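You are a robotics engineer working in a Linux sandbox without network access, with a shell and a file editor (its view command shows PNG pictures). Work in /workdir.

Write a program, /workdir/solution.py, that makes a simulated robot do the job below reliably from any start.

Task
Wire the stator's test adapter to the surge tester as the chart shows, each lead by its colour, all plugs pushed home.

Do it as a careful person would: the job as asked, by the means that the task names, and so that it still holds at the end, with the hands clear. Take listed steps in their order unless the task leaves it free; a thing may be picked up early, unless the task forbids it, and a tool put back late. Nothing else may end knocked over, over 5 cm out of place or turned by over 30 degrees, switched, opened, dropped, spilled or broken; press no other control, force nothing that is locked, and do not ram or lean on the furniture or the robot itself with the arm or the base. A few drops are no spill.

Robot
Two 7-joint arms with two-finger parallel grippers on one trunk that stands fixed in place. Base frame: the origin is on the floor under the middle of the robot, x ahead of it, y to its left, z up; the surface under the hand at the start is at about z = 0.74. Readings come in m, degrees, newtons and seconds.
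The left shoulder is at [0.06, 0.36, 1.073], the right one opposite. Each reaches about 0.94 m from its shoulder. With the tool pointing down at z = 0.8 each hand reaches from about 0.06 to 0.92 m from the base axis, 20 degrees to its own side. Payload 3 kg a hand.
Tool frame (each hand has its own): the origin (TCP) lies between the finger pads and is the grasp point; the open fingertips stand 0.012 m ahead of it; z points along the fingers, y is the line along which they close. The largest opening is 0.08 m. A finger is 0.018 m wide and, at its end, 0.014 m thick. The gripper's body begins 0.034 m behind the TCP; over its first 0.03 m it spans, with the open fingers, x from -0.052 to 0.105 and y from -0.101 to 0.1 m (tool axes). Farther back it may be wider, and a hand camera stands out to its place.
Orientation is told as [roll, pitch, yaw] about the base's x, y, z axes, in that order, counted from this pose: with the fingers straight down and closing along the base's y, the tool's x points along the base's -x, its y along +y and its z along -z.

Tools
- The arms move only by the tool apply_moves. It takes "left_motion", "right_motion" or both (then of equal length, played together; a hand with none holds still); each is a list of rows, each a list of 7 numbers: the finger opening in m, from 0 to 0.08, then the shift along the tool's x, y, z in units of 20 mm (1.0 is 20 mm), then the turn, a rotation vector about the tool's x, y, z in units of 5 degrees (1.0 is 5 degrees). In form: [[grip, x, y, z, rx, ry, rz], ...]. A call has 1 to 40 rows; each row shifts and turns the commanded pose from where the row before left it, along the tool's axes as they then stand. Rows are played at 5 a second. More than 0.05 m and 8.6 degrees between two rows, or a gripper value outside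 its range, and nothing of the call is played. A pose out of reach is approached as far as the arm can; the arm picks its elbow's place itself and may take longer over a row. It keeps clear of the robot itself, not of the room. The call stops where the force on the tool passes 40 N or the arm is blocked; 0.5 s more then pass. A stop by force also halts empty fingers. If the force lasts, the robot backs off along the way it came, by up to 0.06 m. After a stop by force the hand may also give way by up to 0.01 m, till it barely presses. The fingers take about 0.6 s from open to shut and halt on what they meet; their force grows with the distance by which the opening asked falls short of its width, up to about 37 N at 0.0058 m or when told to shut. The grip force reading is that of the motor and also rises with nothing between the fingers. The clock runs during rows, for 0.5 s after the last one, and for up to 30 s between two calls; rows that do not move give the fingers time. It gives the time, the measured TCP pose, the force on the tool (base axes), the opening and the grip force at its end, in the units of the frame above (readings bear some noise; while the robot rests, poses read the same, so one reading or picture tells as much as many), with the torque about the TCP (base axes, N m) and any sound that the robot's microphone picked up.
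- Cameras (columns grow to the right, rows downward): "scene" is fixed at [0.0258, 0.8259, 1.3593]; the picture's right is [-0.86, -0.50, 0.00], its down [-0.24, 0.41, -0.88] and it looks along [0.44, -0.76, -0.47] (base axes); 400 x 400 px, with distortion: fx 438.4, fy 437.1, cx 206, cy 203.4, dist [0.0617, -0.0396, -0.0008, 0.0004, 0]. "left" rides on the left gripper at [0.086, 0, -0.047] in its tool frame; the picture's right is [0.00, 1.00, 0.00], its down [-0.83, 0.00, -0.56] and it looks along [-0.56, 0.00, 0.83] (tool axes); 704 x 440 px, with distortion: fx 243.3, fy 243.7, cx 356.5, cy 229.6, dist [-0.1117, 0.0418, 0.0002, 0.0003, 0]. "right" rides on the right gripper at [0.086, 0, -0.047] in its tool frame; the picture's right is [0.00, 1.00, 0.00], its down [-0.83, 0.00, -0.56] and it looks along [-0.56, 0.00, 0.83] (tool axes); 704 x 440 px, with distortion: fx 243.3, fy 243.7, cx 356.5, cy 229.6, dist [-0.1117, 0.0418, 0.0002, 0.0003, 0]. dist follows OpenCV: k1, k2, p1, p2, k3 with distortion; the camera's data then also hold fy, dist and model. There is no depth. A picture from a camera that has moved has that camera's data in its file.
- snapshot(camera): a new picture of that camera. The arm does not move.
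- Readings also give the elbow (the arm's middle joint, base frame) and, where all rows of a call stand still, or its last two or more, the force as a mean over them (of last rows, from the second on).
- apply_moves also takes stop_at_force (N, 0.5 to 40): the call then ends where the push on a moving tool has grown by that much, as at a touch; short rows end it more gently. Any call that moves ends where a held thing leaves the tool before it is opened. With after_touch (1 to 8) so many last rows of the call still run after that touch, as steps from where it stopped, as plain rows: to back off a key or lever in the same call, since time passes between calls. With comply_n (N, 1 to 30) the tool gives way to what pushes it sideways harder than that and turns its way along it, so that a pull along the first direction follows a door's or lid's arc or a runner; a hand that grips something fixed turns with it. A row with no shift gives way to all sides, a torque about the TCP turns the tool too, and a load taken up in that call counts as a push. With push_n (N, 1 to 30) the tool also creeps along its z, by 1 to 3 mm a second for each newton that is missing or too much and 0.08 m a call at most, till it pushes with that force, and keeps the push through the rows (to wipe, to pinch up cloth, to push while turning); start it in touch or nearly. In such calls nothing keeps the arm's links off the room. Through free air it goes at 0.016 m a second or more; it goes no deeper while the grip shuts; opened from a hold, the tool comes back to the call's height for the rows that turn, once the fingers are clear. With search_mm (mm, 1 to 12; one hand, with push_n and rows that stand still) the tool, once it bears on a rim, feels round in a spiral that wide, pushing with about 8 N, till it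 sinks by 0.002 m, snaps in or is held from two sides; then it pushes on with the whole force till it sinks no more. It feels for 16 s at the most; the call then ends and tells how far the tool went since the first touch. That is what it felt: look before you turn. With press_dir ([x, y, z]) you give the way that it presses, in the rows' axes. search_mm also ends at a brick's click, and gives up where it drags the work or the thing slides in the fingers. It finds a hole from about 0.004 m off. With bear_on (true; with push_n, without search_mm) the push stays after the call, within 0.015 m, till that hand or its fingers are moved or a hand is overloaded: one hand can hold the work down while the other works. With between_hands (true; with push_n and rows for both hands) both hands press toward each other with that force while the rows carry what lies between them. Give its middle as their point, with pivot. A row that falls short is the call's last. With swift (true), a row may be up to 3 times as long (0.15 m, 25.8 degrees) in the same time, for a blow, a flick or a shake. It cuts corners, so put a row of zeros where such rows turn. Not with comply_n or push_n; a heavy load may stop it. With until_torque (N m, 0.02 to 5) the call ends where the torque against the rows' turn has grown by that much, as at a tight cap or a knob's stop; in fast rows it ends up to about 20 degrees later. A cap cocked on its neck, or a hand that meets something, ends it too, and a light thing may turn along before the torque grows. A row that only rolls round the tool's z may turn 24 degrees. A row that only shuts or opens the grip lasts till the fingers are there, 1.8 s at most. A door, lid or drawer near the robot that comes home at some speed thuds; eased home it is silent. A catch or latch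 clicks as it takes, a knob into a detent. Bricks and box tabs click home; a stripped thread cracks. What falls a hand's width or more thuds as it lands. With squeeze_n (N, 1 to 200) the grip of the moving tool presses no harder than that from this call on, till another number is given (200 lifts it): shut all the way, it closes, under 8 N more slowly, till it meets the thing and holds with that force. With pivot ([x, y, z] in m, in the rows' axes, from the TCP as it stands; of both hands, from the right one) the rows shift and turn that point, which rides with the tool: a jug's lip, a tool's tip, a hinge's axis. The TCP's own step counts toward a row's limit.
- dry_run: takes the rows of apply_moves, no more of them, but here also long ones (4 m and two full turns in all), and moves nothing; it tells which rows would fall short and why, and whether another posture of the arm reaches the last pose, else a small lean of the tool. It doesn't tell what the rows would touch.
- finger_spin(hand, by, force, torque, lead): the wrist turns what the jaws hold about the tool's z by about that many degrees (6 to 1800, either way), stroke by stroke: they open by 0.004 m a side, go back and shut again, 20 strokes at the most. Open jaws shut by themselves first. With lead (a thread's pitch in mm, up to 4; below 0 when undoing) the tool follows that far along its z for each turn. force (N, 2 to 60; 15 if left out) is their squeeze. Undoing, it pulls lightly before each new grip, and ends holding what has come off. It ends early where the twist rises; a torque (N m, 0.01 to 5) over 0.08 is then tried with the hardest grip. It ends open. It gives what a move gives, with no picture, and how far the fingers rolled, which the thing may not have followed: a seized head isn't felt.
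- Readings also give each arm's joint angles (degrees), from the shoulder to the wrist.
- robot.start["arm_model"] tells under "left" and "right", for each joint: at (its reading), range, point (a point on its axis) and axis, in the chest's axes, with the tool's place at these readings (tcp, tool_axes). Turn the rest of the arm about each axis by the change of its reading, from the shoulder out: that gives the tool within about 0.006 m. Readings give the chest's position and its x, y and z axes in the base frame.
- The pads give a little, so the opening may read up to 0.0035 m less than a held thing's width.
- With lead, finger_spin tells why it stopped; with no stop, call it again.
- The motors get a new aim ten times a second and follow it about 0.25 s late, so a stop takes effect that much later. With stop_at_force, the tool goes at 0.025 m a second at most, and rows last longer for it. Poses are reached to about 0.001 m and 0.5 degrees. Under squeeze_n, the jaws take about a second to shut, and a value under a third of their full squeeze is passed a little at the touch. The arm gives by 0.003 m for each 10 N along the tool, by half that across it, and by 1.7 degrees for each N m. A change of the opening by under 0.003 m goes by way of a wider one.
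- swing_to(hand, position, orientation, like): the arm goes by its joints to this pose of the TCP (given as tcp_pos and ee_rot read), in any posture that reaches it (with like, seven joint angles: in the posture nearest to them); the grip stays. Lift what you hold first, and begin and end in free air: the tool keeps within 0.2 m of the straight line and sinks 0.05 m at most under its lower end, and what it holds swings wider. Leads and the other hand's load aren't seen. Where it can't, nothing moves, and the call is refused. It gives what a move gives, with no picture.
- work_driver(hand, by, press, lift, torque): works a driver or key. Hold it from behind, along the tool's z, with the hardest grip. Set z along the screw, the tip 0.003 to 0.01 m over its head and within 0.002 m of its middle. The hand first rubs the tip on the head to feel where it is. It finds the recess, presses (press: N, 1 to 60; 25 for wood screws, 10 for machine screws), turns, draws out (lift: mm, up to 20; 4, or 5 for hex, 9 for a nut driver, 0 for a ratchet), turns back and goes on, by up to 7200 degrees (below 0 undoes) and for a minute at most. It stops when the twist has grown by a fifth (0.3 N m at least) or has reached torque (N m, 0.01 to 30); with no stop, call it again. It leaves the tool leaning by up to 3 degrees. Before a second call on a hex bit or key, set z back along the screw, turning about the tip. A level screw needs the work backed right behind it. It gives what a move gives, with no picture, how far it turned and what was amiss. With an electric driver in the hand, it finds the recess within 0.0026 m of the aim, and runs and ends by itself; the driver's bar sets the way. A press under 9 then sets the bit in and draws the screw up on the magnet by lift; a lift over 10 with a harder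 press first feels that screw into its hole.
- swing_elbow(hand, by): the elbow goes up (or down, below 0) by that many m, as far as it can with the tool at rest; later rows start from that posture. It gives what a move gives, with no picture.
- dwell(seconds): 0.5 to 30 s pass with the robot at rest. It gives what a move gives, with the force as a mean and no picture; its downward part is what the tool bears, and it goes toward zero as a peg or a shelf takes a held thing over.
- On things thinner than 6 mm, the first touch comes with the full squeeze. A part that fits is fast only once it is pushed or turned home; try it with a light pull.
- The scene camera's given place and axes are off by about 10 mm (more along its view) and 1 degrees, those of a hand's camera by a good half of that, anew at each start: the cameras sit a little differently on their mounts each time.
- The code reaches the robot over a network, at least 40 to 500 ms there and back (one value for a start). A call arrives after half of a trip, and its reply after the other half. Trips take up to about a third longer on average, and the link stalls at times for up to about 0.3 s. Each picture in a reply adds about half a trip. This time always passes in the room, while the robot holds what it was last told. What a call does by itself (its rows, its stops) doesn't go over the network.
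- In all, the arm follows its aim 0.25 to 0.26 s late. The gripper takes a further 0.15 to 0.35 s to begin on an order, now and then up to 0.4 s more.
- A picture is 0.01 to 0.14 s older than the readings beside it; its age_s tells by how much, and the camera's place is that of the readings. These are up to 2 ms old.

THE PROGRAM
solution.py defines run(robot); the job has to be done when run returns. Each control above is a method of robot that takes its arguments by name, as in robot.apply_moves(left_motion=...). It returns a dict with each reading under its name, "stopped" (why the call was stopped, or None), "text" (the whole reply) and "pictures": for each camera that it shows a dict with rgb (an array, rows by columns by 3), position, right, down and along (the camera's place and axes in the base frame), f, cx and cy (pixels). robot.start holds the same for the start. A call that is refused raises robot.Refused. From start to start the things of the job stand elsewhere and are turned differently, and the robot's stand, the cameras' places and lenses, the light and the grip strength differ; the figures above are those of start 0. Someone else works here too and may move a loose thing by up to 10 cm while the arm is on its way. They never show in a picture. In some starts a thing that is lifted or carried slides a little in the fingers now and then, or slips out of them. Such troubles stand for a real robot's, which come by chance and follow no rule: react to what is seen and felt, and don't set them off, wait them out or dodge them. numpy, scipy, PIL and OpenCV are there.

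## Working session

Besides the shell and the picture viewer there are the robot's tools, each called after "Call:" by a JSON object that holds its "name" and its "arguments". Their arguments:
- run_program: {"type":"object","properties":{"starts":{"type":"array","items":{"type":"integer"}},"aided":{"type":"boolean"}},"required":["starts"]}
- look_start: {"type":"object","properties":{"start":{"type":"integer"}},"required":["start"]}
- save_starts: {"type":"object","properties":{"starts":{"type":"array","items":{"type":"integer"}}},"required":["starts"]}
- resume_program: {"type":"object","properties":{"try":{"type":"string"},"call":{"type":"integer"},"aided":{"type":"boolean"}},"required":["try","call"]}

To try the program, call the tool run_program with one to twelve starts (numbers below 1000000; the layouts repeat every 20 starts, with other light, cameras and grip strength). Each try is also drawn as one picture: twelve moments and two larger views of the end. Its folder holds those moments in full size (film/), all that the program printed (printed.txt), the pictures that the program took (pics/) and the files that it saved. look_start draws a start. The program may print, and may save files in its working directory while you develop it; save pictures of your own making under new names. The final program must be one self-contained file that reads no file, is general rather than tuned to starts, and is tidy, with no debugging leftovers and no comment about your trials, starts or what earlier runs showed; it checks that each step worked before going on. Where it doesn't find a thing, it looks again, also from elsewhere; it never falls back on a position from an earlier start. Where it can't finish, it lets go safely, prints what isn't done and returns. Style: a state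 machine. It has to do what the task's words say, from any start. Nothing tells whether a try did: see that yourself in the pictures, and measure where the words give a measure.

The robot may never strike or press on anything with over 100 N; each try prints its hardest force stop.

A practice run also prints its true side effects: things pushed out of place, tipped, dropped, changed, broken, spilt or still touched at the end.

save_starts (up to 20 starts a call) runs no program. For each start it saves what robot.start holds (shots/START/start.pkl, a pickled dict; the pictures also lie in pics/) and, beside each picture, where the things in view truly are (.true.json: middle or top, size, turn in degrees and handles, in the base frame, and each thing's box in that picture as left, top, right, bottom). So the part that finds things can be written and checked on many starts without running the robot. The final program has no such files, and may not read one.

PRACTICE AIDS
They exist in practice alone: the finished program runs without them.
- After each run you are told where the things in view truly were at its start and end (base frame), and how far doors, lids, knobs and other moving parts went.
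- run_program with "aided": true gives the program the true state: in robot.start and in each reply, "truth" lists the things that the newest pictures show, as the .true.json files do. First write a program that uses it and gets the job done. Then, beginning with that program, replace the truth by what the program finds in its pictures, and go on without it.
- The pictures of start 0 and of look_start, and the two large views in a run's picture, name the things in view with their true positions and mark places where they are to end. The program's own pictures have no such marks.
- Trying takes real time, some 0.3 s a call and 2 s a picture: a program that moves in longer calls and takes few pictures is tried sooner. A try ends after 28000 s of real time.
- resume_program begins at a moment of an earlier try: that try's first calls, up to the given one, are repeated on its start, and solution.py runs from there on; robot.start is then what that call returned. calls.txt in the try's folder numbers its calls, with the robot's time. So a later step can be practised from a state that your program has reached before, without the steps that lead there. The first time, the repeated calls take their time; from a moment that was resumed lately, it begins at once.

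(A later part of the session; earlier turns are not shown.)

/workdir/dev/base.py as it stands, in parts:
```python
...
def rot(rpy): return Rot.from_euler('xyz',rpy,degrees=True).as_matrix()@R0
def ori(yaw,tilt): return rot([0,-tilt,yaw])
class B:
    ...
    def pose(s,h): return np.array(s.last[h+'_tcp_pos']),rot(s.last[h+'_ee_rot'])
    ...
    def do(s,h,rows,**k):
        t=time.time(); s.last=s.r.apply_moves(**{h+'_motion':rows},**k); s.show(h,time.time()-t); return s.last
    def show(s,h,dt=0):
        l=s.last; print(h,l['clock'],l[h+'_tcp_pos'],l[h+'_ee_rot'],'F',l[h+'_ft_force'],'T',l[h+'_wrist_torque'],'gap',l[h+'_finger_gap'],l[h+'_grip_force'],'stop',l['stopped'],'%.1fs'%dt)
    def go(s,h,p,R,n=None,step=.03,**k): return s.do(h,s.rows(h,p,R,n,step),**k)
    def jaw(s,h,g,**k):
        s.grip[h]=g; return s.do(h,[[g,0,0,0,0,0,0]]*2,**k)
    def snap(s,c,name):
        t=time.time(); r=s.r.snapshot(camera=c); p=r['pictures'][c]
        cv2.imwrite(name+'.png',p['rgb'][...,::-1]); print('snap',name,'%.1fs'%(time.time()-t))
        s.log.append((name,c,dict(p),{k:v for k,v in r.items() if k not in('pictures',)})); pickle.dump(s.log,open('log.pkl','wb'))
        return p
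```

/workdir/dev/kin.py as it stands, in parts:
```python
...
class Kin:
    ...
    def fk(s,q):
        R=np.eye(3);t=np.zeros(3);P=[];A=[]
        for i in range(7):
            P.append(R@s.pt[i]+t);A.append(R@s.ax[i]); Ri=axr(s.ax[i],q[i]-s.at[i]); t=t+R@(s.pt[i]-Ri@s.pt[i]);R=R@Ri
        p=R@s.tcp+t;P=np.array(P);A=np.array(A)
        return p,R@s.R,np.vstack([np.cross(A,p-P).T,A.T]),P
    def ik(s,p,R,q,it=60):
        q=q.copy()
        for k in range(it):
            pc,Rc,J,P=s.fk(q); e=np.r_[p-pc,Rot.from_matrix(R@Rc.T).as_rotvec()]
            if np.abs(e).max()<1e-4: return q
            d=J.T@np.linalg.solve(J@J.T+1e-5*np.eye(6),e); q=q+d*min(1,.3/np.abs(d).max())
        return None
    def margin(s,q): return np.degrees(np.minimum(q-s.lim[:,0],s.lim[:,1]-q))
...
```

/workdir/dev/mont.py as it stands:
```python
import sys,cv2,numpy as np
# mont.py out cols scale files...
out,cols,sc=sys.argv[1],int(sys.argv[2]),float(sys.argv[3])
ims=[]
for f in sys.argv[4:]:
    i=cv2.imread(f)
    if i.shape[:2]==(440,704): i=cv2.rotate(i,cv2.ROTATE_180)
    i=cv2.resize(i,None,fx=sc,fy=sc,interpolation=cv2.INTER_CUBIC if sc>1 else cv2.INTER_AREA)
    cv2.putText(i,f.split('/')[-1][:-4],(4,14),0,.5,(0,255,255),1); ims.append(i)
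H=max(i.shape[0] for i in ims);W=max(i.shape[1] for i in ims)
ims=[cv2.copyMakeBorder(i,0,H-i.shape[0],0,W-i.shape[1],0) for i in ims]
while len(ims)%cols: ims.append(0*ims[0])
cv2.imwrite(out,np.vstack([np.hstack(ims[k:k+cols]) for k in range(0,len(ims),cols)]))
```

View /workdir/v.png

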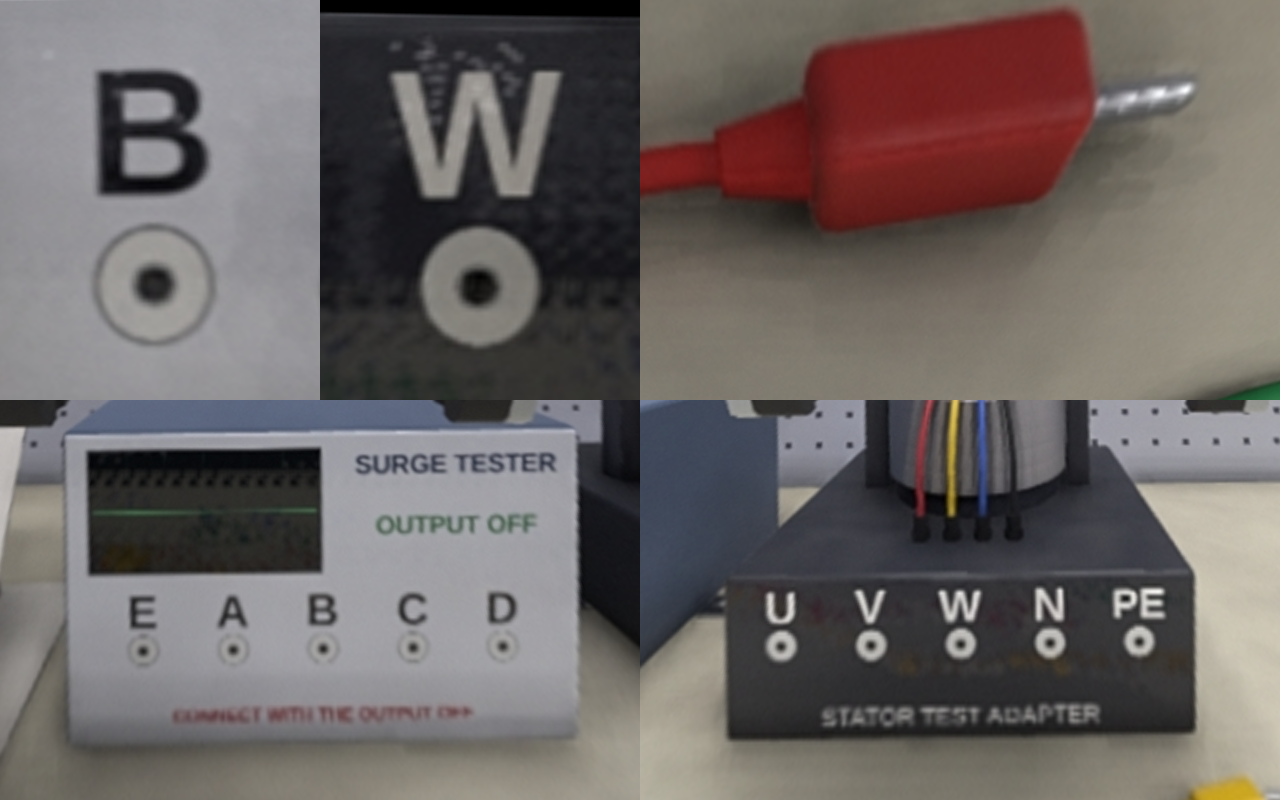

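```bash
cd /workdir; cat > dev/vis.py <<'EOF'
import cv2
import numpy as np
from scipy.optimize import least_squares
from scipy.spatial.transform import Rotation
UP = np.array([0.0, 0.0, 1.0])
BENCH = 0.74
PITCH = 0.045
SLOTS = PITCH * np.arange(-2, 3)

def unit(v):
    return v / np.linalg.norm(v, axis=-1, keepdims=True)

def heading(yaw):
    """Level unit vector at a yaw given in degrees."""
    return np.array([np.cos(np.radians(yaw)), np.sin(np.radians(yaw)), 0.0])

def yaw_of(v):
    return float(np.degrees(np.arctan2(v[1], v[0])))

class View:
    """A picture with the pose of its camera, corrected by a mount error (shift, turn)."""

    def __init__(self, picture, mount=np.zeros(6)):
        self.picture = picture
        self.rgb = np.ascontiguousarray(picture["rgb"])
        self.grey = self.rgb.astype(np.float32).mean(axis=2)
        self.focal = np.array([picture["f"], picture.get("fy", picture["f"])])
        self.centre = np.array([picture["cx"], picture["cy"]])
        self.dist = np.array(picture.get("dist", np.zeros(5)), float)
        self.set_mount(mount)

    def set_mount(self, mount):
        axes = np.column_stack([self.picture[k] for k in ("right", "down", "along")])
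        self.position = np.array(self.picture["position"]) + axes @ mount[:3]
        self.axes = axes @ Rotation.from_rotvec(mount[3:]).as_matrix()

    def distort(self, p):
        k1, k2, p1, p2, k3 = self.dist
        x, y = p[..., 0], p[..., 1]
        r2 = x * x + y * y
        radial = 1 + r2 * (k1 + r2 * (k2 + r2 * k3))
        return np.stack([x * radial + 2 * p1 * x * y + p2 * (r2 + 2 * x * x),
                         y * radial + 2 * p2 * x * y + p1 * (r2 + 2 * y * y)], axis=-1)

    def project(self, points):
        local = (np.asarray(points) - self.position) @ self.axes
        flat = np.clip(local[..., :2] / np.maximum(local[..., 2:], 1e-4), -4, 4)
        return self.distort(flat) * self.focal + self.centre

    def rays(self, pixels):
        seen = (np.asarray(pixels, float) - self.centre) / self.focal
        flat = seen.copy()
        for _ in range(25):
            flat += 0.7 * (seen - self.distort(flat))
        return unit(np.concatenate([flat, np.ones_like(flat[..., :1])], axis=-1) @ self.axes.T)

    def on_plane(self, pixels, origin, normal=UP):
        rays = self.rays(pixels)
        return self.position + rays * (((origin - self.position) @ normal) / (rays @ normal))[..., None]

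    def inside(self, pixels, border=0):
        size = np.array(self.grey.shape[::-1])
        return ((pixels >= border) & (pixels <= size - 1 - border)).all(axis=-1)

    def sample(self, image, points):
        """The image's values at a grid of points in the room."""
        pixels = self.project(points).astype(np.float32)
        return cv2.remap(image, pixels[..., 0], pixels[..., 1], cv2.INTER_CUBIC)

def grid(origin, right, down, columns, rows):
    return origin + np.asarray(columns)[None, :, None] * right + np.asarray(rows)[:, None, None] * down

class Panel:
    """A level row of five sockets; its yaw is the way in which plugs go in."""

    def __init__(self, centre, yaw):
        self.centre, self.yaw = np.array(centre, float), float(yaw)
        self.inward, self.right = heading(yaw), heading(yaw - 90)
        self.sockets = self.centre + SLOTS[:, None] * self.right

def dark_dots(view, count=400):
    """Pixels that are darker than everything close around them."""
    log = np.log(view.grey + 15)
    best = np.zeros_like(log)
    for radius in (2.0, 3.0, 4.5, 7.0):
        smooth = cv2.GaussianBlur(log, (0, 0), radius / 4)
        ring = [cv2.warpAffine(smooth, np.float32([[1, 0, radius * np.cos(a)], [0, 1, 0.8 * radius * np.sin(a)]]),
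                               log.shape[::-1], borderMode=cv2.BORDER_REPLICATE)
                for a in np.arange(8) * np.pi / 4]
        best = np.maximum(best, np.min(ring, axis=0) - smooth)
    rows, columns = np.nonzero((best > 0.04) & (best == cv2.dilate(best, np.ones((5, 5)))))
    order = np.argsort(-best[rows, columns])[:count]
    return np.column_stack([columns, rows])[order].astype(float)

def match_socket(view, panel, point, kind, reach=0.003):
    """Pixel and likeness of the socket that lies within reach of a point of the panel."""
    step, radius = 0.00025, 0.0095
    n, m = int(radius / step), int(reach / step)
    span = step * np.arange(-n - m, n + m + 1)
    patch = view.sample(view.grey, grid(point, panel.right, -UP, span, span))
    r = np.hypot(*np.meshgrid(span[m:-m], span[m:-m]))
    if kind == "tester":
        model = 1 - 0.9 * (r < 0.0025) - 0.5 * (abs(r - 0.0074) < 0.0003)
    else:
        model = 1 - 0.9 * (r < 0.0025) - 0.8 * (r > 0.0075)
    blur = 0.7 * np.linalg.norm(point - view.position) / view.focal[0] / step
    model = cv2.GaussianBlur(model.astype(np.float32), (0, 0), blur)
    score = cv2.matchTemplate(patch, model, cv2.TM_CCOEFF_NORMED)
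    row, column = np.unravel_index(np.argmax(score), score.shape)
    if not (0 < row < 2 * m and 0 < column < 2 * m):
        return view.project(point), 0.0
    def peak(a, b, c):
        return 0.5 * (a - c) / min(a - 2 * b + c, -1e-9)
    found = (point + panel.right * step * (column - m + peak(*score[row, column - 1:column + 2]))
             - UP * step * (row - m + peak(*score[row - 1:row + 2, column])))
    return view.project(found), float(score[row, column])

def find_panels(view):
    """The best row of five sockets for each instrument that the picture shows."""
    dots = dark_dots(view)
    rays = view.rays(dots)
    keep = rays[:, 2] < -0.1
    dots, rays = dots[keep], rays[keep]
    if len(dots) < 5:
        return {}
    level = rays / -rays[:, 2:]
    span = level[None] - level[:, None]
    drop = 4 * PITCH / np.maximum(np.linalg.norm(span, axis=2), 1e-6)
    plausible = (abs(view.position[2] - drop - BENCH - 0.05) < 0.03) & (-span[..., 1] > 1.5 * abs(span[..., 0]))
    best = {}
    for i, j in zip(*np.nonzero(plausible)):
        middle = view.position + drop[i, j] * (level[i] + level[j]) / 2
        panel = Panel(middle, yaw_of(span[i, j]) + 90)
        misses = np.linalg.norm(view.project(panel.sockets)[:, None] - dots, axis=2).min(axis=1)
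        if misses.max() > 2.5:
            continue
        for kind in ("tester", "adapter"):
            likeness = np.mean([match_socket(view, panel, s, kind)[1] for s in panel.sockets])
            if likeness > best.get(kind, (0.6,))[0]:
                best[kind] = (likeness, panel)
    return best
EOF
cat > dev/t5.py <<'EOF'
import sys,pickle,time;sys.path.insert(0,'dev')
from vis import *
for n,c,p,r in pickle.load(open('runs/002_start0/log.pkl','rb')):
    if c!='scene':
        t=time.time();print(n,{k:(round(s,2),q.centre.round(3),round(q.yaw,1)) for k,(s,q) in find_panels(View(p)).items()},round(time.time()-t,2))
for i in range(20):
    d=pickle.load(open(f'shots/{i}/start.pkl','rb'))
    print(i,[{k:(round(float(s),2),q.centre.round(3).tolist(),round(q.yaw,1)) for k,(s,q) in find_panels(View(d['pictures'][c])).items()} for c in('left','right')])
EOF
python3 dev/t5.py
```

```text
l1 {'tester': (np.float64(0.98), array([0.579, 0.061, 0.797]), 1.3)} 0.35
r1 {'adapter': (np.float64(0.99), array([ 0.587, -0.262,  0.797]), 1.1), 'tester': (np.float64(0.94), array([ 1.029, -0.667,  0.776]), 2.7)} 0.42
l2 {'tester': (np.float64(0.98), array([0.578, 0.062, 0.796]), 1.8)} 0.31
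r2 {} 0.61
l3 {} 0.16
r3 {} 0.47
l4 {} 0.26
l5 {} 0.08
0 [{'tester': (0.95, [1.026, -0.444, 0.783], 0.8)}, {'tester': (0.96, [1.033, 0.372, 0.817], 1.0)}]
1 [{'tester': (0.94, [1.047, -0.322, 0.817], 0.6)}, {'tester': (0.96, [1.072, 0.485, 0.796], 0.2)}]
2 [{'tester': (0.97, [1.156, 0.176, 0.774], 0.4)}, {'tester': (0.95, [1.141, -0.603, 0.778], -0.9)}]
3 [{'tester': (0.95, [1.078, -0.418, 0.798], -1.6)}, {'tester': (0.97, [1.098, 0.479, 0.785], 2.4)}]
4 [{'tester': (0.93, [1.018, -0.595, 0.795], -0.9)}, {'tester': (0.96, [1.033, -0.287, 0.765], 0.8)}]
5 [{'tester': (0.96, [1.006, -0.536, 0.784], 0.1)}, {'tester': (0.95, [1.019, 0.391, 0.78], 0.1)}]
6 [{'tester': (0.96, [1.03, -0.579, 0.816], 0.8)}, {'tester': (0.95, [1.046, 0.245, 0.788], 1.7)}]
7 [{'tester': (0.96, [1.074, -0.602, 0.773], -0.7)}, {'tester': (0.95, [1.102, 0.19, 0.78], 0.7)}]
8 [{'tester': (0.95, [1.088, -0.502, 0.785], -1.0)}, {'tester': (0.96, [1.057, 0.307, 0.76], 1.4)}]
9 [{'tester': (0.94, [1.011, -0.409, 0.815], 0.5)}, {'tester': (0.95, [1.055, 0.308, 0.779], 2.0)}]
10 [{'tester': (0.96, [1.117, -0.508, 0.808], -0.1)}, {'tester': (0.96, [1.14, 0.376, 0.809], -2.2)}]
11 [{'tester': (0.94, [1.013, -0.532, 0.794], -0.8)}, {'tester': (0.96, [1.02, 0.371, 0.809], 0.3)}]
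12 [{'tester': (0.96, [1.026, -0.625, 0.762], -0.6)}, {'tester': (0.96, [1.019, 0.384, 0.782], 0.2)}]
13 [{'tester': (0.96, [1.029, -0.445, 0.794], -0.7)}, {'tester': (0.95, [1.021, 0.368, 0.799], 0.2)}]
14 [{'tester': (0.93, [1.071, -0.544, 0.804], -1.0)}, {'tester': (0.96, [1.074, 0.353, 0.802], -0.3)}]
15 [{'tester': (0.95, [1.007, -0.438, 0.808], -0.3)}, {'tester': (0.96, [1.014, 0.27, 0.814], 0.3)}]
16 [{'tester': (0.93, [1.045, -0.439, 0.784], -1.0)}, {'tester': (0.95, [1.01, 0.46, 0.788], 1.4)}]
17 [{'tester': (0.96, [1.153, -0.557, 0.793], -1.1)}, {'tester': (0.96, [1.159, -0.601, 0.776], -1.6)}]
18 [{'tester': (0.96, [1.059, -0.363, 0.764], 0.2)}, {'tester': (0.95, [1.116, 0.497, 0.806], -0.3), 'adapter': (0.96, [0.651, -0.22, 0.78], -1.1)}]
19 [{'tester': (0.95, [1.025, -0.49, 0.763], 0.1)}, {'tester': (0.96, [1.043, 0.314, 0.816], 0.0)}]
```

```bash
cd /workdir; python3 - <<'EOF'
s=open('dev/vis.py').read()
s=s.replace('''        if misses.max() > 2.5:
            continue
''','''        if misses.max() > 1.5 + 0.002 * view.focal[0] / np.linalg.norm(middle - view.position):
            continue
        if not is_labelled(view, panel):
            continue
''')
s=s.replace('''def find_panels(view):''','''def is_labelled(view, panel):
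    """Whether print stands above each socket, as it does not above the holes of a pegboard."""
    across, high = np.arange(-0.008, 0.0081, 0.0005), np.arange(0.012, 0.0265, 0.0005)
    for socket in panel.sockets:
        dark, light = np.percentile(view.sample(view.grey, grid(socket, panel.right, UP, across, high)), [12, 88])
        if dark > 0.8 * light:
            return False
    return True

def find_panels(view):''')
s+='''
def sightings(view, panel, kind, reach):
    """(index, pixel) of the panel's sockets that the picture shows plainly."""
    found = []
    for index, socket in enumerate(panel.sockets):
        facing = unit(socket - view.position) @ panel.inward
        if facing > 0.45 and view.inside(view.project(socket), 25):
            pixel, likeness = match_socket(view, panel, socket, kind, reach)
            if likeness > 0.85:
                found.append((index, pixel))
    return found

def adjust(seen, panels):
    """Mount error of one camera and poses of the panels from (view, kind, index, pixel) sightings."""
    kinds = sorted({kind for _, kind, _, _ in seen})
    groups = {}
    for view, kind, index, pixel in seen:
        groups.setdefault((view, kind), []).append((index, *pixel))
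    groups = {key: np.array(rows) for key, rows in groups.items()}
    def unpack(x):
        return {kind: Panel(x[6 + 4 * i:9 + 4 * i], x[9 + 4 * i]) for i, kind in enumerate(kinds)}
    def misses(x):
        placed, out = unpack(x), []
        for (view, kind), rows in groups.items():
            view.set_mount(x[:6])
            out.append((view.project(placed[kind].sockets[rows[:, 0].astype(int)]) - rows[:, 1:]).ravel())
        return np.concatenate(out + [0.3 * x[:3] / 0.005, 0.3 * x[3:6] / 0.01])
    first = np.concatenate([np.zeros(6)] + [[*panels[k].centre, panels[k].yaw] for k in kinds])
    fit = least_squares(misses, first, loss="soft_l1", f_scale=0.7, x_scale="jac")
    return fit.x[:6], unpack(fit.x), float(np.sqrt(np.mean(misses(fit.x)[:-6] ** 2))), fit
'''
open('dev/vis.py','w').write(s)
EOF
python3 dev/t5.py
cat > dev/t6.py <<'EOF'
import sys;sys.path.insert(0,'dev')
from kin import *;from base import *
import json
np.set_printoptions(suppress=True,linewidth=150)
d=pickle.load(open('shots/0/start.pkl','rb'))
K={h:Kin(d,h) for h in('left','right')}
def path(h,pts):
    k=K[h];q=k.at
    for p,rpy in pts:
        p0,R0_=k.fk(q)[:2];rv=Rot.from_matrix(rot(rpy)@R0_.T).as_rotvec()
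        for a in np.linspace(0,1,30): q=k.ik(p0+(np.array(p)-p0)*a,Rot.from_rotvec(rv*a).as_matrix()@R0_,q)
        print(h,p,rpy,np.degrees(q).round(),'m %.0f'%k.margin(q).min())
path('left',[([.45,.10,.95],[0,-20,0]),([.5,.1,.85],[0,-30,0]),([.54,.1,.8],[0,-20,0]),([.412,.285,.85],[0,0,98])])
path('right',[([.45,-.29,.95],[0,-20,0]),([.5,-.29,.85],[0,-30,0]),([.54,-.29,.8],[0,-20,0]),([.5,-.29,.9],[0,0,0])])
path('right',[([.42,-.25,1.0],[0,0,90]),([.42,-.17,1.0],[0,-35,90])])
path('right',[([.45,-.1,.95],[0,-15,30]),([.55,.15,.76],[0,-28,90]),([.45,.33,.76],[0,-28,90]),([.33,.23,.76],[0,-28,90]),([.56,.15,.795],[0,-28,0]),([.56,.02,.795],[0,-28,0]),([.56,-.1,.795],[0,-28,0]),([.7,.2,.795],[0,-28,0])])
EOF
python3 dev/t6.py
```

```text
l1 {'tester': (np.float64(0.98), array([0.579, 0.061, 0.797]), 1.3)} 0.27
r1 {'adapter': (np.float64(0.99), array([ 0.587, -0.262,  0.797]), 1.1)} 0.32
l2 {'tester': (np.float64(0.98), array([0.578, 0.062, 0.796]), 1.8)} 0.34
r2 {'adapter': (np.float64(0.99), array([ 0.586, -0.264,  0.797]), 3.0)} 1.02
l3 {} 0.2
r3 {} 1.14
l4 {} 0.24
l5 {} 0.13
0 [{}, {'tester': (0.81, [0.586, 0.067, 0.793], 0.6)}]
1 [{}, {}]
2 [{'tester': (0.8, [0.69, -0.036, 0.77], -0.0)}, {'tester': (0.9, [0.683, -0.038, 0.803], -0.2)}]
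3 [{}, {'tester': (0.84, [0.629, 0.116, 0.783], 0.5)}]
4 [{}, {'tester': (0.87, [0.583, -0.035, 0.793], 0.4)}]
5 [{}, {'tester': (0.8, [0.585, 0.062, 0.798], 0.3)}]
6 [{}, {}]
7 [{}, {}]
8 [{}, {}]
9 [{}, {}]
10 [{}, {'tester': (0.87, [0.69, 0.061, 0.784], -0.0)}]
11 [{}, {}]
12 [{}, {'tester': (0.83, [0.573, 0.059, 0.807], -0.3)}]
13 [{}, {}]
14 [{}, {'tester': (0.79, [0.635, 0.07, 0.787], -0.0)}]
15 [{}, {'tester': (0.63, [0.577, 0.061, 0.796], -0.5)}]
16 [{}, {}]
17 [{'tester': (0.93, [0.692, -0.028, 0.78], -0.2)}, {'tester': (0.89, [0.684, -0.034, 0.805], 0.4)}]
18 [{}, {'adapter': (0.96, [0.651, -0.22, 0.78], -1.1), 'tester': (0.86, [0.658, 0.111, 0.778], -1.2)}]
19 [{}, {'tester': (0.81, [0.581, 0.061, 0.799], -0.8)}]
left [0.45, 0.1, 0.95] [0, -20, 0] [ 17.  -7.  16. 152. -27.  20.  58.] m 22
left [0.5, 0.1, 0.85] [0, -30, 0] [ 15.  16.  11. 138. -94.  15. 116.] m 3
left [0.54, 0.1, 0.8] [0, -20, 0] [ 10.  28.  13. 130. -73.  14.  91.] m 28
left [0.412, 0.285, 0.85] [0, 0, 98] [ -8.  -3.  21. 163.   3.  19. 108.] m 11
right [0.45, -0.29, 0.95] [0, -20, 0] [  2. -20.   9. 168.  -3.  12.  15.] m 6
right [0.5, -0.29, 0.85] [0, -30, 0] [-122.  -20.  129.  161.  -22.  -25.   35.] m 8
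right [0.54, -0.29, 0.8] [0, -20, 0] [-155.  -24.  157.  147.  -39.  -12.   46.] m 7
right [0.5, -0.29, 0.9] [0, 0, 0] [-196.   -0.  205.  148.   -0.   32.    9.] m -41
right [0.42, -0.25, 1.0] [0, 0, 90] [ 21. -25.  -4. 155.  -2.  49. -71.] m 19
right [0.42, -0.17, 1.0] [0, -35, 90] [  41.  -24.  -22.  158.   40.   39. -101.] m 16
right [0.45, -0.1, 0.95] [0, -15, 30] [ 18.  -7.  17. 152.   2.  20.   2.] m 22
right [0.55, 0.15, 0.76] [0, -28, 90] [ 14.  57.  32. 100.  -9.  13. -52.] m 42
right [0.45, 0.33, 0.76] [0, -28, 90] [ 42.  65.  23.  78.  -8.  18. -35.] m 34
right [0.33, 0.23, 0.76] [0, -28, 90] [ 41.  47.  22. 117.  -7.  -5. -30.] m 28
right [0.56, 0.15, 0.795] [0, -28, 0] [ 87.  59. -43.  99.  31.  20.  38.] m 40
right [0.56, 0.02, 0.795] [0, -28, 0] [ 81.  47. -36. 120.  34.   4.  24.] m 37
right [0.56, -0.1, 0.795] [0, -28, 0] [ 61.  36. -24. 134.  31. -10.  12.] m 23
right [0.7, 0.2, 0.795] [0, -28, 0] [ 62.  81. -41.  47.  25.  42.  44.] m 18
```

```bash
cd /workdir; python3 - <<'EOF'
s=open('dev/base.py').read()
s=s.replace("'stop',l['stopped'],'%.1fs'%dt)","'stop',l['stopped'],l[h+'_joint angles'])")
s=s.replace("print('snap',name,'%.1fs'%(time.time()-t))","pass")
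s=s.replace("{k:v for k,v in r.items() if k not in('pictures',)}","{k:v for k,v in s.last.items() if k not in('pictures',)}")
s=s.replace("return s.do(h,s.rows(h,p,R,n,step),**k)","return s.do(h,s.rows(h,p,R,n,step)+([[s.grip[h]]+[0]*6]*2 if not k else []),**k)")
open('dev/base.py','w').write(s)
EOF
cat dev/base.py dev/vis.py > solution.py; cat >> solution.py <<'EOF'
def run(robot):
    b=B(robot);h='right'
    b.go('left',[.35,.55,1.2],ori(0,0))
    b.go(h,[.45,-.2,.93],ori(0,10)); v=View(b.snap(h,'c0'))
    panels={k:p for k,(s,p) in find_panels(v).items()}; print({k:p.centre for k,p in panels.items()})
    views=[v]
    T=Panel([.58,.062,.795],0);A=Panel([.586,-.262,.795],0)
    for i,(P,yaw,t,ro,a,hh) in enumerate([(A,-30,5,0,.12,.11),(A,0,5,0,.08,.10),(A,35,10,0,.12,.10),(T,35,30,0,.12,.06),(T,0,28,0,.08,.05),(T,0,10,20,.10,.12),(T,-20,20,-15,.12,.09)]):
        b.go(h,P.centre-a*heading(yaw)+hh*UP,rot([ro,-t,yaw])); views.append(View(b.snap(h,f'c{i+1}')))
    panels={'tester':T,'adapter':A};seen=[]
    for v in views:
        for k,(s,p) in find_panels(v).items():
            seen+=[(v,k,i,px) for i,px in sightings(v,p,k,.003)]
    m,panels,rms,fit=adjust(seen,panels);print(len(seen),m,rms,{k:(p.centre,p.yaw) for k,p in panels.items()})
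    pickle.dump((m,{k:(p.centre,p.yaw) for k,p in panels.items()}),open('cal.pkl','wb'))
    b.go(h,[.45,-.2,.88],ori(0,10))
    b.grip[h]=.03
    yaw=-82.7;c=np.array([.496,-.313,.746])-.009*heading(yaw)
    b.go(h,c+.1*UP,ori(yaw,20)); b.snap(h,'p0')
    b.go(h,c+.025*UP,ori(yaw,20)); b.snap(h,'p1')
    b.go(h,c+.0*UP,ori(yaw,20),n=10,stop_at_force=3);print(b.last['text'][:300])
    b.jaw(h,.03)
    p,R=b.pose(h);b.go(h,p+.001*UP,R)
    b.jaw(h,0);b.snap(h,'p2');p,R=b.pose(h);dz=p[2]-.7465
    b.go(h,p+.06*UP,R);b.snap(h,'p3')
    A=panels['adapter'];s=A.sockets[0]
    b.go(h,s-.08*A.inward+dz*UP,ori(A.yaw,20));b.snap(h,'p4')
    b.go(h,s-.05*A.inward+dz*UP,ori(A.yaw,20));b.go(h,s-.05*A.inward+dz*UP,ori(A.yaw,20));b.snap(h,'p5')
    print('socket',s,dz)
    for i in range(16):
        p,R=b.pose(h); b.do(h,[[0,*(R.T@A.inward*.1),0,0,0],[0]*7,[0]*7])
        if b.last['right_ft_force'][0]<-22 or 'lick' in b.last['text']:print(b.last['text'])
        if b.last['right_ft_force'][0]<-22:break
    b.snap(h,'p6')
    b.jaw(h,.03);p,R=b.pose(h);b.go(h,p+.08*UP-.03*A.inward,R);b.snap(h,'p7')
    b.go(h,s-.12*heading(40)+.07*UP,ori(40,20));b.snap(h,'p8')
EOF
```

```text
(no output)
```

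Call:
{"name": "run_program", "arguments": {"starts": [0], "aided": true}}

```text
start 0: the program ran to its end; ended at 79 s after 56 calls; force stops 1, the hardest at 40 N; side effects: none; picture: runs/004_start0/film.png
truly, at the start (base frame, m): red test lead middle [0.443, -0.015, 0.742]; red plug middle [0.412, 0.285, 0.746], turned 58.0 degrees; red plug middle [0.496, -0.313, 0.746], turned 99.0 degrees; yellow test lead middle [0.487, -0.087, 0.743]; yellow plug middle [0.423, 0.208, 0.746], turned 157.0 degrees; yellow plug middle [0.547, -0.384, 0.746], turned -103.0 degrees; blue test lead middle [0.347, -0.075, 0.743]; blue plug middle [0.326, 0.226, 0.746], turned -36.0 degrees; blue plug middle [0.362, -0.376, 0.746], turned -139.0 degrees; green test lead middle [0.433, -0.217, 0.742]; green plug middle [0.375, 0.135, 0.746], turned -116.0 degrees; green plug middle [0.485, -0.57, 0.746], turned -146.0 degrees; wiring chart middle [0.617, 0.377, 0.873], turned -87.0 degrees
truly, at the end (base frame, m): red test lead middle [0.443, -0.015, 0.742]; red plug middle [0.412, 0.285, 0.746], turned 58.0 degrees; red plug middle [0.496, -0.313, 0.746], turned 99.0 degrees; yellow test lead middle [0.487, -0.087, 0.743]; yellow plug middle [0.423, 0.208, 0.746], turned 157.0 degrees; yellow plug middle [0.547, -0.384, 0.746], turned -103.0 degrees; blue test lead middle [0.347, -0.075, 0.743]; blue plug middle [0.326, 0.226, 0.746], turned -36.0 degrees; blue plug middle [0.362, -0.376, 0.746], turned -139.0 degrees; green test lead middle [0.433, -0.217, 0.742]; green plug middle [0.375, 0.135, 0.746], turned -116.0 degrees; green plug middle [0.485, -0.57, 0.746], turned -146.0 degrees
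142.5, 39.0, 0.8, -5.1]
right 58.3 [0.5441, -0.174, 0.8403] [0.2, -20.3, 0.3] F [-0.6, 0.4, 0.8] T [0.01, 0.02, 0.02] gap 0.0002 27.2 stop None [61.6, 22.9, -31.3, 142.2, 38.9, 1.0, -5.0]
right 59.6 [0.5469, -0.1747, 0.8403] [0.2, -20.3, 0.3] F [-0.4, 0.4, -0.4] T [0.0, 0.0, 0.0] gap 0.0002 26.9 stop None [61.1, 23.0, -31.1, 141.8, 38.8, 1.2, -5.2]
right 60.8 [0.5494, -0.1746, 0.8404] [0.2, -20.3, 0.3] F [0.2, 0.0, -0.6] T [-0.03, 0.01, -0.01] gap 0.0002 27.3 stop None [60.9, 23.3, -31.1, 141.4, 38.7, 1.4, -5.2]
right 62.1 [0.5509, -0.1751, 0.8402] [0.2, -20.3, 0.3] F [-0.2, -0.4, 0.8] T [-0.03, -0.02, -0.02] gap 0.0002 27.0 stop None [60.6, 23.4, -31.0, 141.1, 38.7, 1.5, -5.3]
right 63.4 [0.5534, -0.1751, 0.8402] [0.2, -20.3, 0.3] F [-0.5, 1.1, -0.2] T [0.01, 0.0, 0.01] gap 0.0002 26.5 stop None [60.3, 23.6, -30.9, 140.7, 38.6, 1.8, -5.3]
right 64.7 [0.5557, -0.1748, 0.8404] [0.2, -20.3, 0.3] F [-0.2, 0.7, -0.6] T [-0.01, -0.02, -0.01] gap 0.0002 27.4 stop None [60.1, 23.9, -30.8, 140.3, 38.6, 2.0, -5.4]
right 65.9 [0.5563, -0.1742, 0.8404] [0.2, -20.3, 0.3] F [1.0, 0.8, -0.3] T [0.01, 0.01, 0.04] gap 0.0002 27.1 stop None [60.1, 24.0, -30.9, 140.2, 38.5, 2.1, -5.3]
right 67.2 [0.5591, -0.175, 0.8404] [0.2, -20.3, 0.3] F [-1.0, -0.5, 0.1] T [0.0, 0.01, 0.02] gap 0.0002 27.1 stop None [59.7, 24.2, -30.7, 139.7, 38.5, 2.3, -5.5]
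right 68.5 [0.5614, -0.1748, 0.8403] [0.2, -20.3, 0.3] F [-0.2, -0.5, -0.4] T [0.04, 0.0, 0.02] gap 0.0002 27.3 stop None [59.5, 24.4, -30.7, 139.3, 38.4, 2.5, -5.5]
right 69.8 [0.563, -0.1753, 0.8402] [0.2, -20.3, 0.3] F [-0.3, 0.7, -0.6] T [0.0, 0.03, -0.01] gap 0.0002 27.2 stop None [59.3, 24.5, -30.6, 139.1, 38.4, 2.6, -5.6]
right 71.0 [0.5651, -0.1749, 0.8403] [0.2, -20.3, 0.3] F [0.4, -0.1, -0.1] T [-0.03, 0.01, 0.0] gap 0.0002 26.8 stop None [59.1, 24.7, -30.6, 138.7, 38.3, 2.8, -5.6]
right 72.4 [0.5674, -0.1757, 0.8404] [0.2, -20.3, 0.3] F [0.3, -0.5, -1.0] T [0.04, -0.01, 0.01] gap 0.0002 26.8 stop None [58.8, 24.9, -30.5, 138.4, 38.2, 3.0, -5.7]
right 74.3 [0.5674, -0.1756, 0.8405] [0.2, -20.3, 0.3] F [0.0, 0.7, 0.3] T [-0.04, 0.02, -0.01] gap 0.03 0.1 stop None [58.8, 24.9, -30.5, 138.4, 38.2, 3.0, -5.7]
right 76.0 [0.5389, -0.1747, 0.9212] [0.2, -20.3, 0.3] F [0.2, 0.4, 0.3] T [0.0, 0.03, 0.03] gap 0.03 0.1 stop None [97.7, 14.7, -71.1, 146.1, 21.6, 11.8, 8.6]
right 78.5 [0.4913, -0.2521, 0.8602] [0.1, -20.1, 39.7] F [0.3, 0.6, -0.4] T [0.04, 0.02, 0.02] gap 0.03 0.0 stop None [40.2, 7.2, -18.4, 151.0, 70.6, 8.8, -86.4]
```

```bash
cd /workdir; d=runs/004_start0; head -30 $d/printed.txt | cut -c1-210; python3 dev/mont.py v.png 3 .7 $d/c{1,4,6}.png $d/p{0,1,2}.png
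```

```text
left 4.2 [0.349, 0.552, 1.2001] [0.0, 0.0, 0.0] F [-0.6, -0.3, 0.0] T [0.01, 0.0, 0.01] gap 0.0799 0.1 stop None [2.3, -43.8, -25.3, 134.7, -17.3, 86.4, -15.4]
right 6.7 [0.4492, -0.1992, 0.9296] [0.0, -9.8, 0.1] F [0.1, 0.3, -0.3] T [0.0, 0.0, 0.0] gap 0.0802 0.1 stop None [8.2, -10.6, 15.5, 157.6, -2.6, 23.7, 25.8]
{'adapter': array([ 0.58887248, -0.26199883,  0.7978453 ]), 'tester': array([0.58959766, 0.07243668, 0.79253727])}
right 9.4 [0.4831, -0.2021, 0.9059] [0.3, -5.3, -30.1] F [1.3, 0.1, -0.7] T [0.02, -0.02, 0.02] gap 0.0802 0.0 stop None [2.8, -0.7, 18.1, 148.8, -7.8, 28.5, 57.7]
right 11.7 [0.5064, -0.2615, 0.8966] [0.0, -4.7, -0.1] F [0.9, 0.3, -0.5] T [-0.02, 0.06, -0.01] gap 0.0802 0.1 stop None [-1.5, 1.3, 13.9, 148.7, -3.0, 25.5, 15.2]
right 14.3 [0.4873, -0.3334, 0.8936] [0.0, -10.2, 34.9] F [-0.1, 0.0, 0.9] T [-0.02, 0.0, -0.02] gap 0.0802 0.0 stop None [-3.6, -2.9, 8.0, 156.1, 17.5, 18.7, -46.6]
right 17.8 [0.4791, -0.0045, 0.8523] [-0.5, -29.9, 35.4] F [0.4, 0.4, 0.1] T [0.01, 0.01, -0.01] gap 0.0802 0.0 stop None [41.3, 22.1, 7.3, 140.9, 37.1, -15.3, -26.5]
right 20.5 [0.5, 0.0605, 0.8464] [0.2, -27.7, 0.0] F [-0.8, -0.1, 0.0] T [0.02, 0.02, -0.02] gap 0.0802 0.0 stop None [106.3, 49.8, -55.1, 122.8, 52.6, 17.0, 17.8]
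right 22.6 [0.481, 0.063, 0.9151] [20.0, -9.9, 0.1] F [-0.2, -0.3, -0.6] T [0.01, -0.01, 0.01] gap 0.0802 0.1 stop None [94.1, 24.0, -47.8, 126.6, 59.9, 25.9, -2.2]
right 25.4 [0.4676, 0.1017, 0.8844] [-14.9, -20.5, -20.2] F [0.0, 0.6, -0.3] T [0.0, -0.01, 0.01] gap 0.0802 0.0 stop None [109.0, 56.5, -65.0, 103.8, 30.3, 59.6, 58.1]
45 [-0.00325114 -0.00651112  0.00171442  0.00387057  0.00019599  0.01078552] 0.11093428876288688 {'adapter': (array([ 0.5848283 , -0.26533228,  0.78994981]), 0.007718672569315714), 'tester': (array([0.58402503,
right 32.3 [0.4487, -0.2012, 0.8801] [0.2, -9.9, 0.1] F [1.1, 0.0, 0.2] T [0.0, -0.03, 0.02] gap 0.0802 0.1 stop None [121.1, 13.8, -90.6, 156.9, 31.8, 16.9, 1.4]
right 35.9 [0.4952, -0.3019, 0.8458] [-0.5, -20.0, -82.5] F [0.1, 0.4, 0.0] T [0.01, 0.0, -0.02] gap 0.0302 0.1 stop None [96.7, 48.4, -73.5, 144.2, 48.3, 37.8, 66.2]
right 37.6 [0.4951, -0.3041, 0.7952] [0.2, -20.3, -82.7] F [0.2, 0.9, 0.3] T [-0.02, -0.02, -0.01] gap 0.0302 0.1 stop stopped in row 4 (right hand): the force on the tool passed its limit at 40 N (the readings
right 38.9 [0.4955, -0.3039, 0.7953] [0.4, -20.3, -82.7] F [0.3, 0.4, -0.5] T [-0.04, 0.0, -0.04] gap 0.0302 0.2 stop stopped in row 2 (right hand): the force on the tool changed by as much as was asked; the co
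clock: 38.9
left_tcp_pos: [0.3493, 0.5518, 1.2002]
left_ee_rot: [0.0, 0.0, 0.0]
left_ft_force: [-0.1, -0.2, -0.1]
left_wrist_torque: [-0.01, -0.03, 0.0]
left_finger_gap: 0.0799
left_grip_force: 0.1
left_joint angles: [2.3, -43.8, -25.3, 134.7, -17.2, 86.4, -15.4]
left_elbow: [-0.1007, 0.4023, 1.3521
right 40.0 [0.4955, -0.3039, 0.7954] [0.3, -20.3, -82.7] F [-0.9, 0.1, 0.6] T [0.01, -0.11, 0.02] gap 0.0302 0.0 stop None [88.5, 50.4, -62.3, 142.4, 54.5, 31.1, 64.2]
right 41.3 [0.4957, -0.3042, 0.796] [0.1, -20.3, -82.7] F [-0.4, 0.0, 0.5] T [-0.01, 0.0, 0.02] gap 0.0302 0.0 stop None [88.6, 50.4, -62.5, 142.4, 54.2, 31.3, 64.4]
right 42.8 [0.4957, -0.3042, 0.796] [0.1, -20.3, -82.7] F [-0.4, -0.9, -0.4] T [0.01, 0.0, -0.03] gap 0.0002 27.4 stop None [88.6, 50.4, -62.5, 142.4, 54.2, 31.3, 64.4]
right 44.7 [0.495, -0.3034, 0.8544] [0.1, -20.3, -82.7] F [0.2, 0.1, 0.5] T [-0.02, -0.02, 0.03] gap 0.0002 26.8 stop None [98.1, 47.5, -75.2, 144.9, 46.6, 37.5, 67.1]
right 48.5 [0.5044, -0.1759, 0.8404] [-0.1, -19.9, -0.1] F [0.2, -0.5, -0.7] T [0.0, 0.01, 0.01] gap 0.0002 27.5 stop None [68.3, 19.6, -34.7, 148.7, 39.6, -1.3, -2.9]
right 50.2 [0.5352, -0.175, 0.8391] [-0.1, -19.8, -0.1] F [0.1, 0.2, 0.2] T [-0.04, -0.02, 0.01] gap 0.0002 26.5 stop None [63.8, 22.4, -32.9, 143.5, 38.8, 1.1, -3.9]
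```

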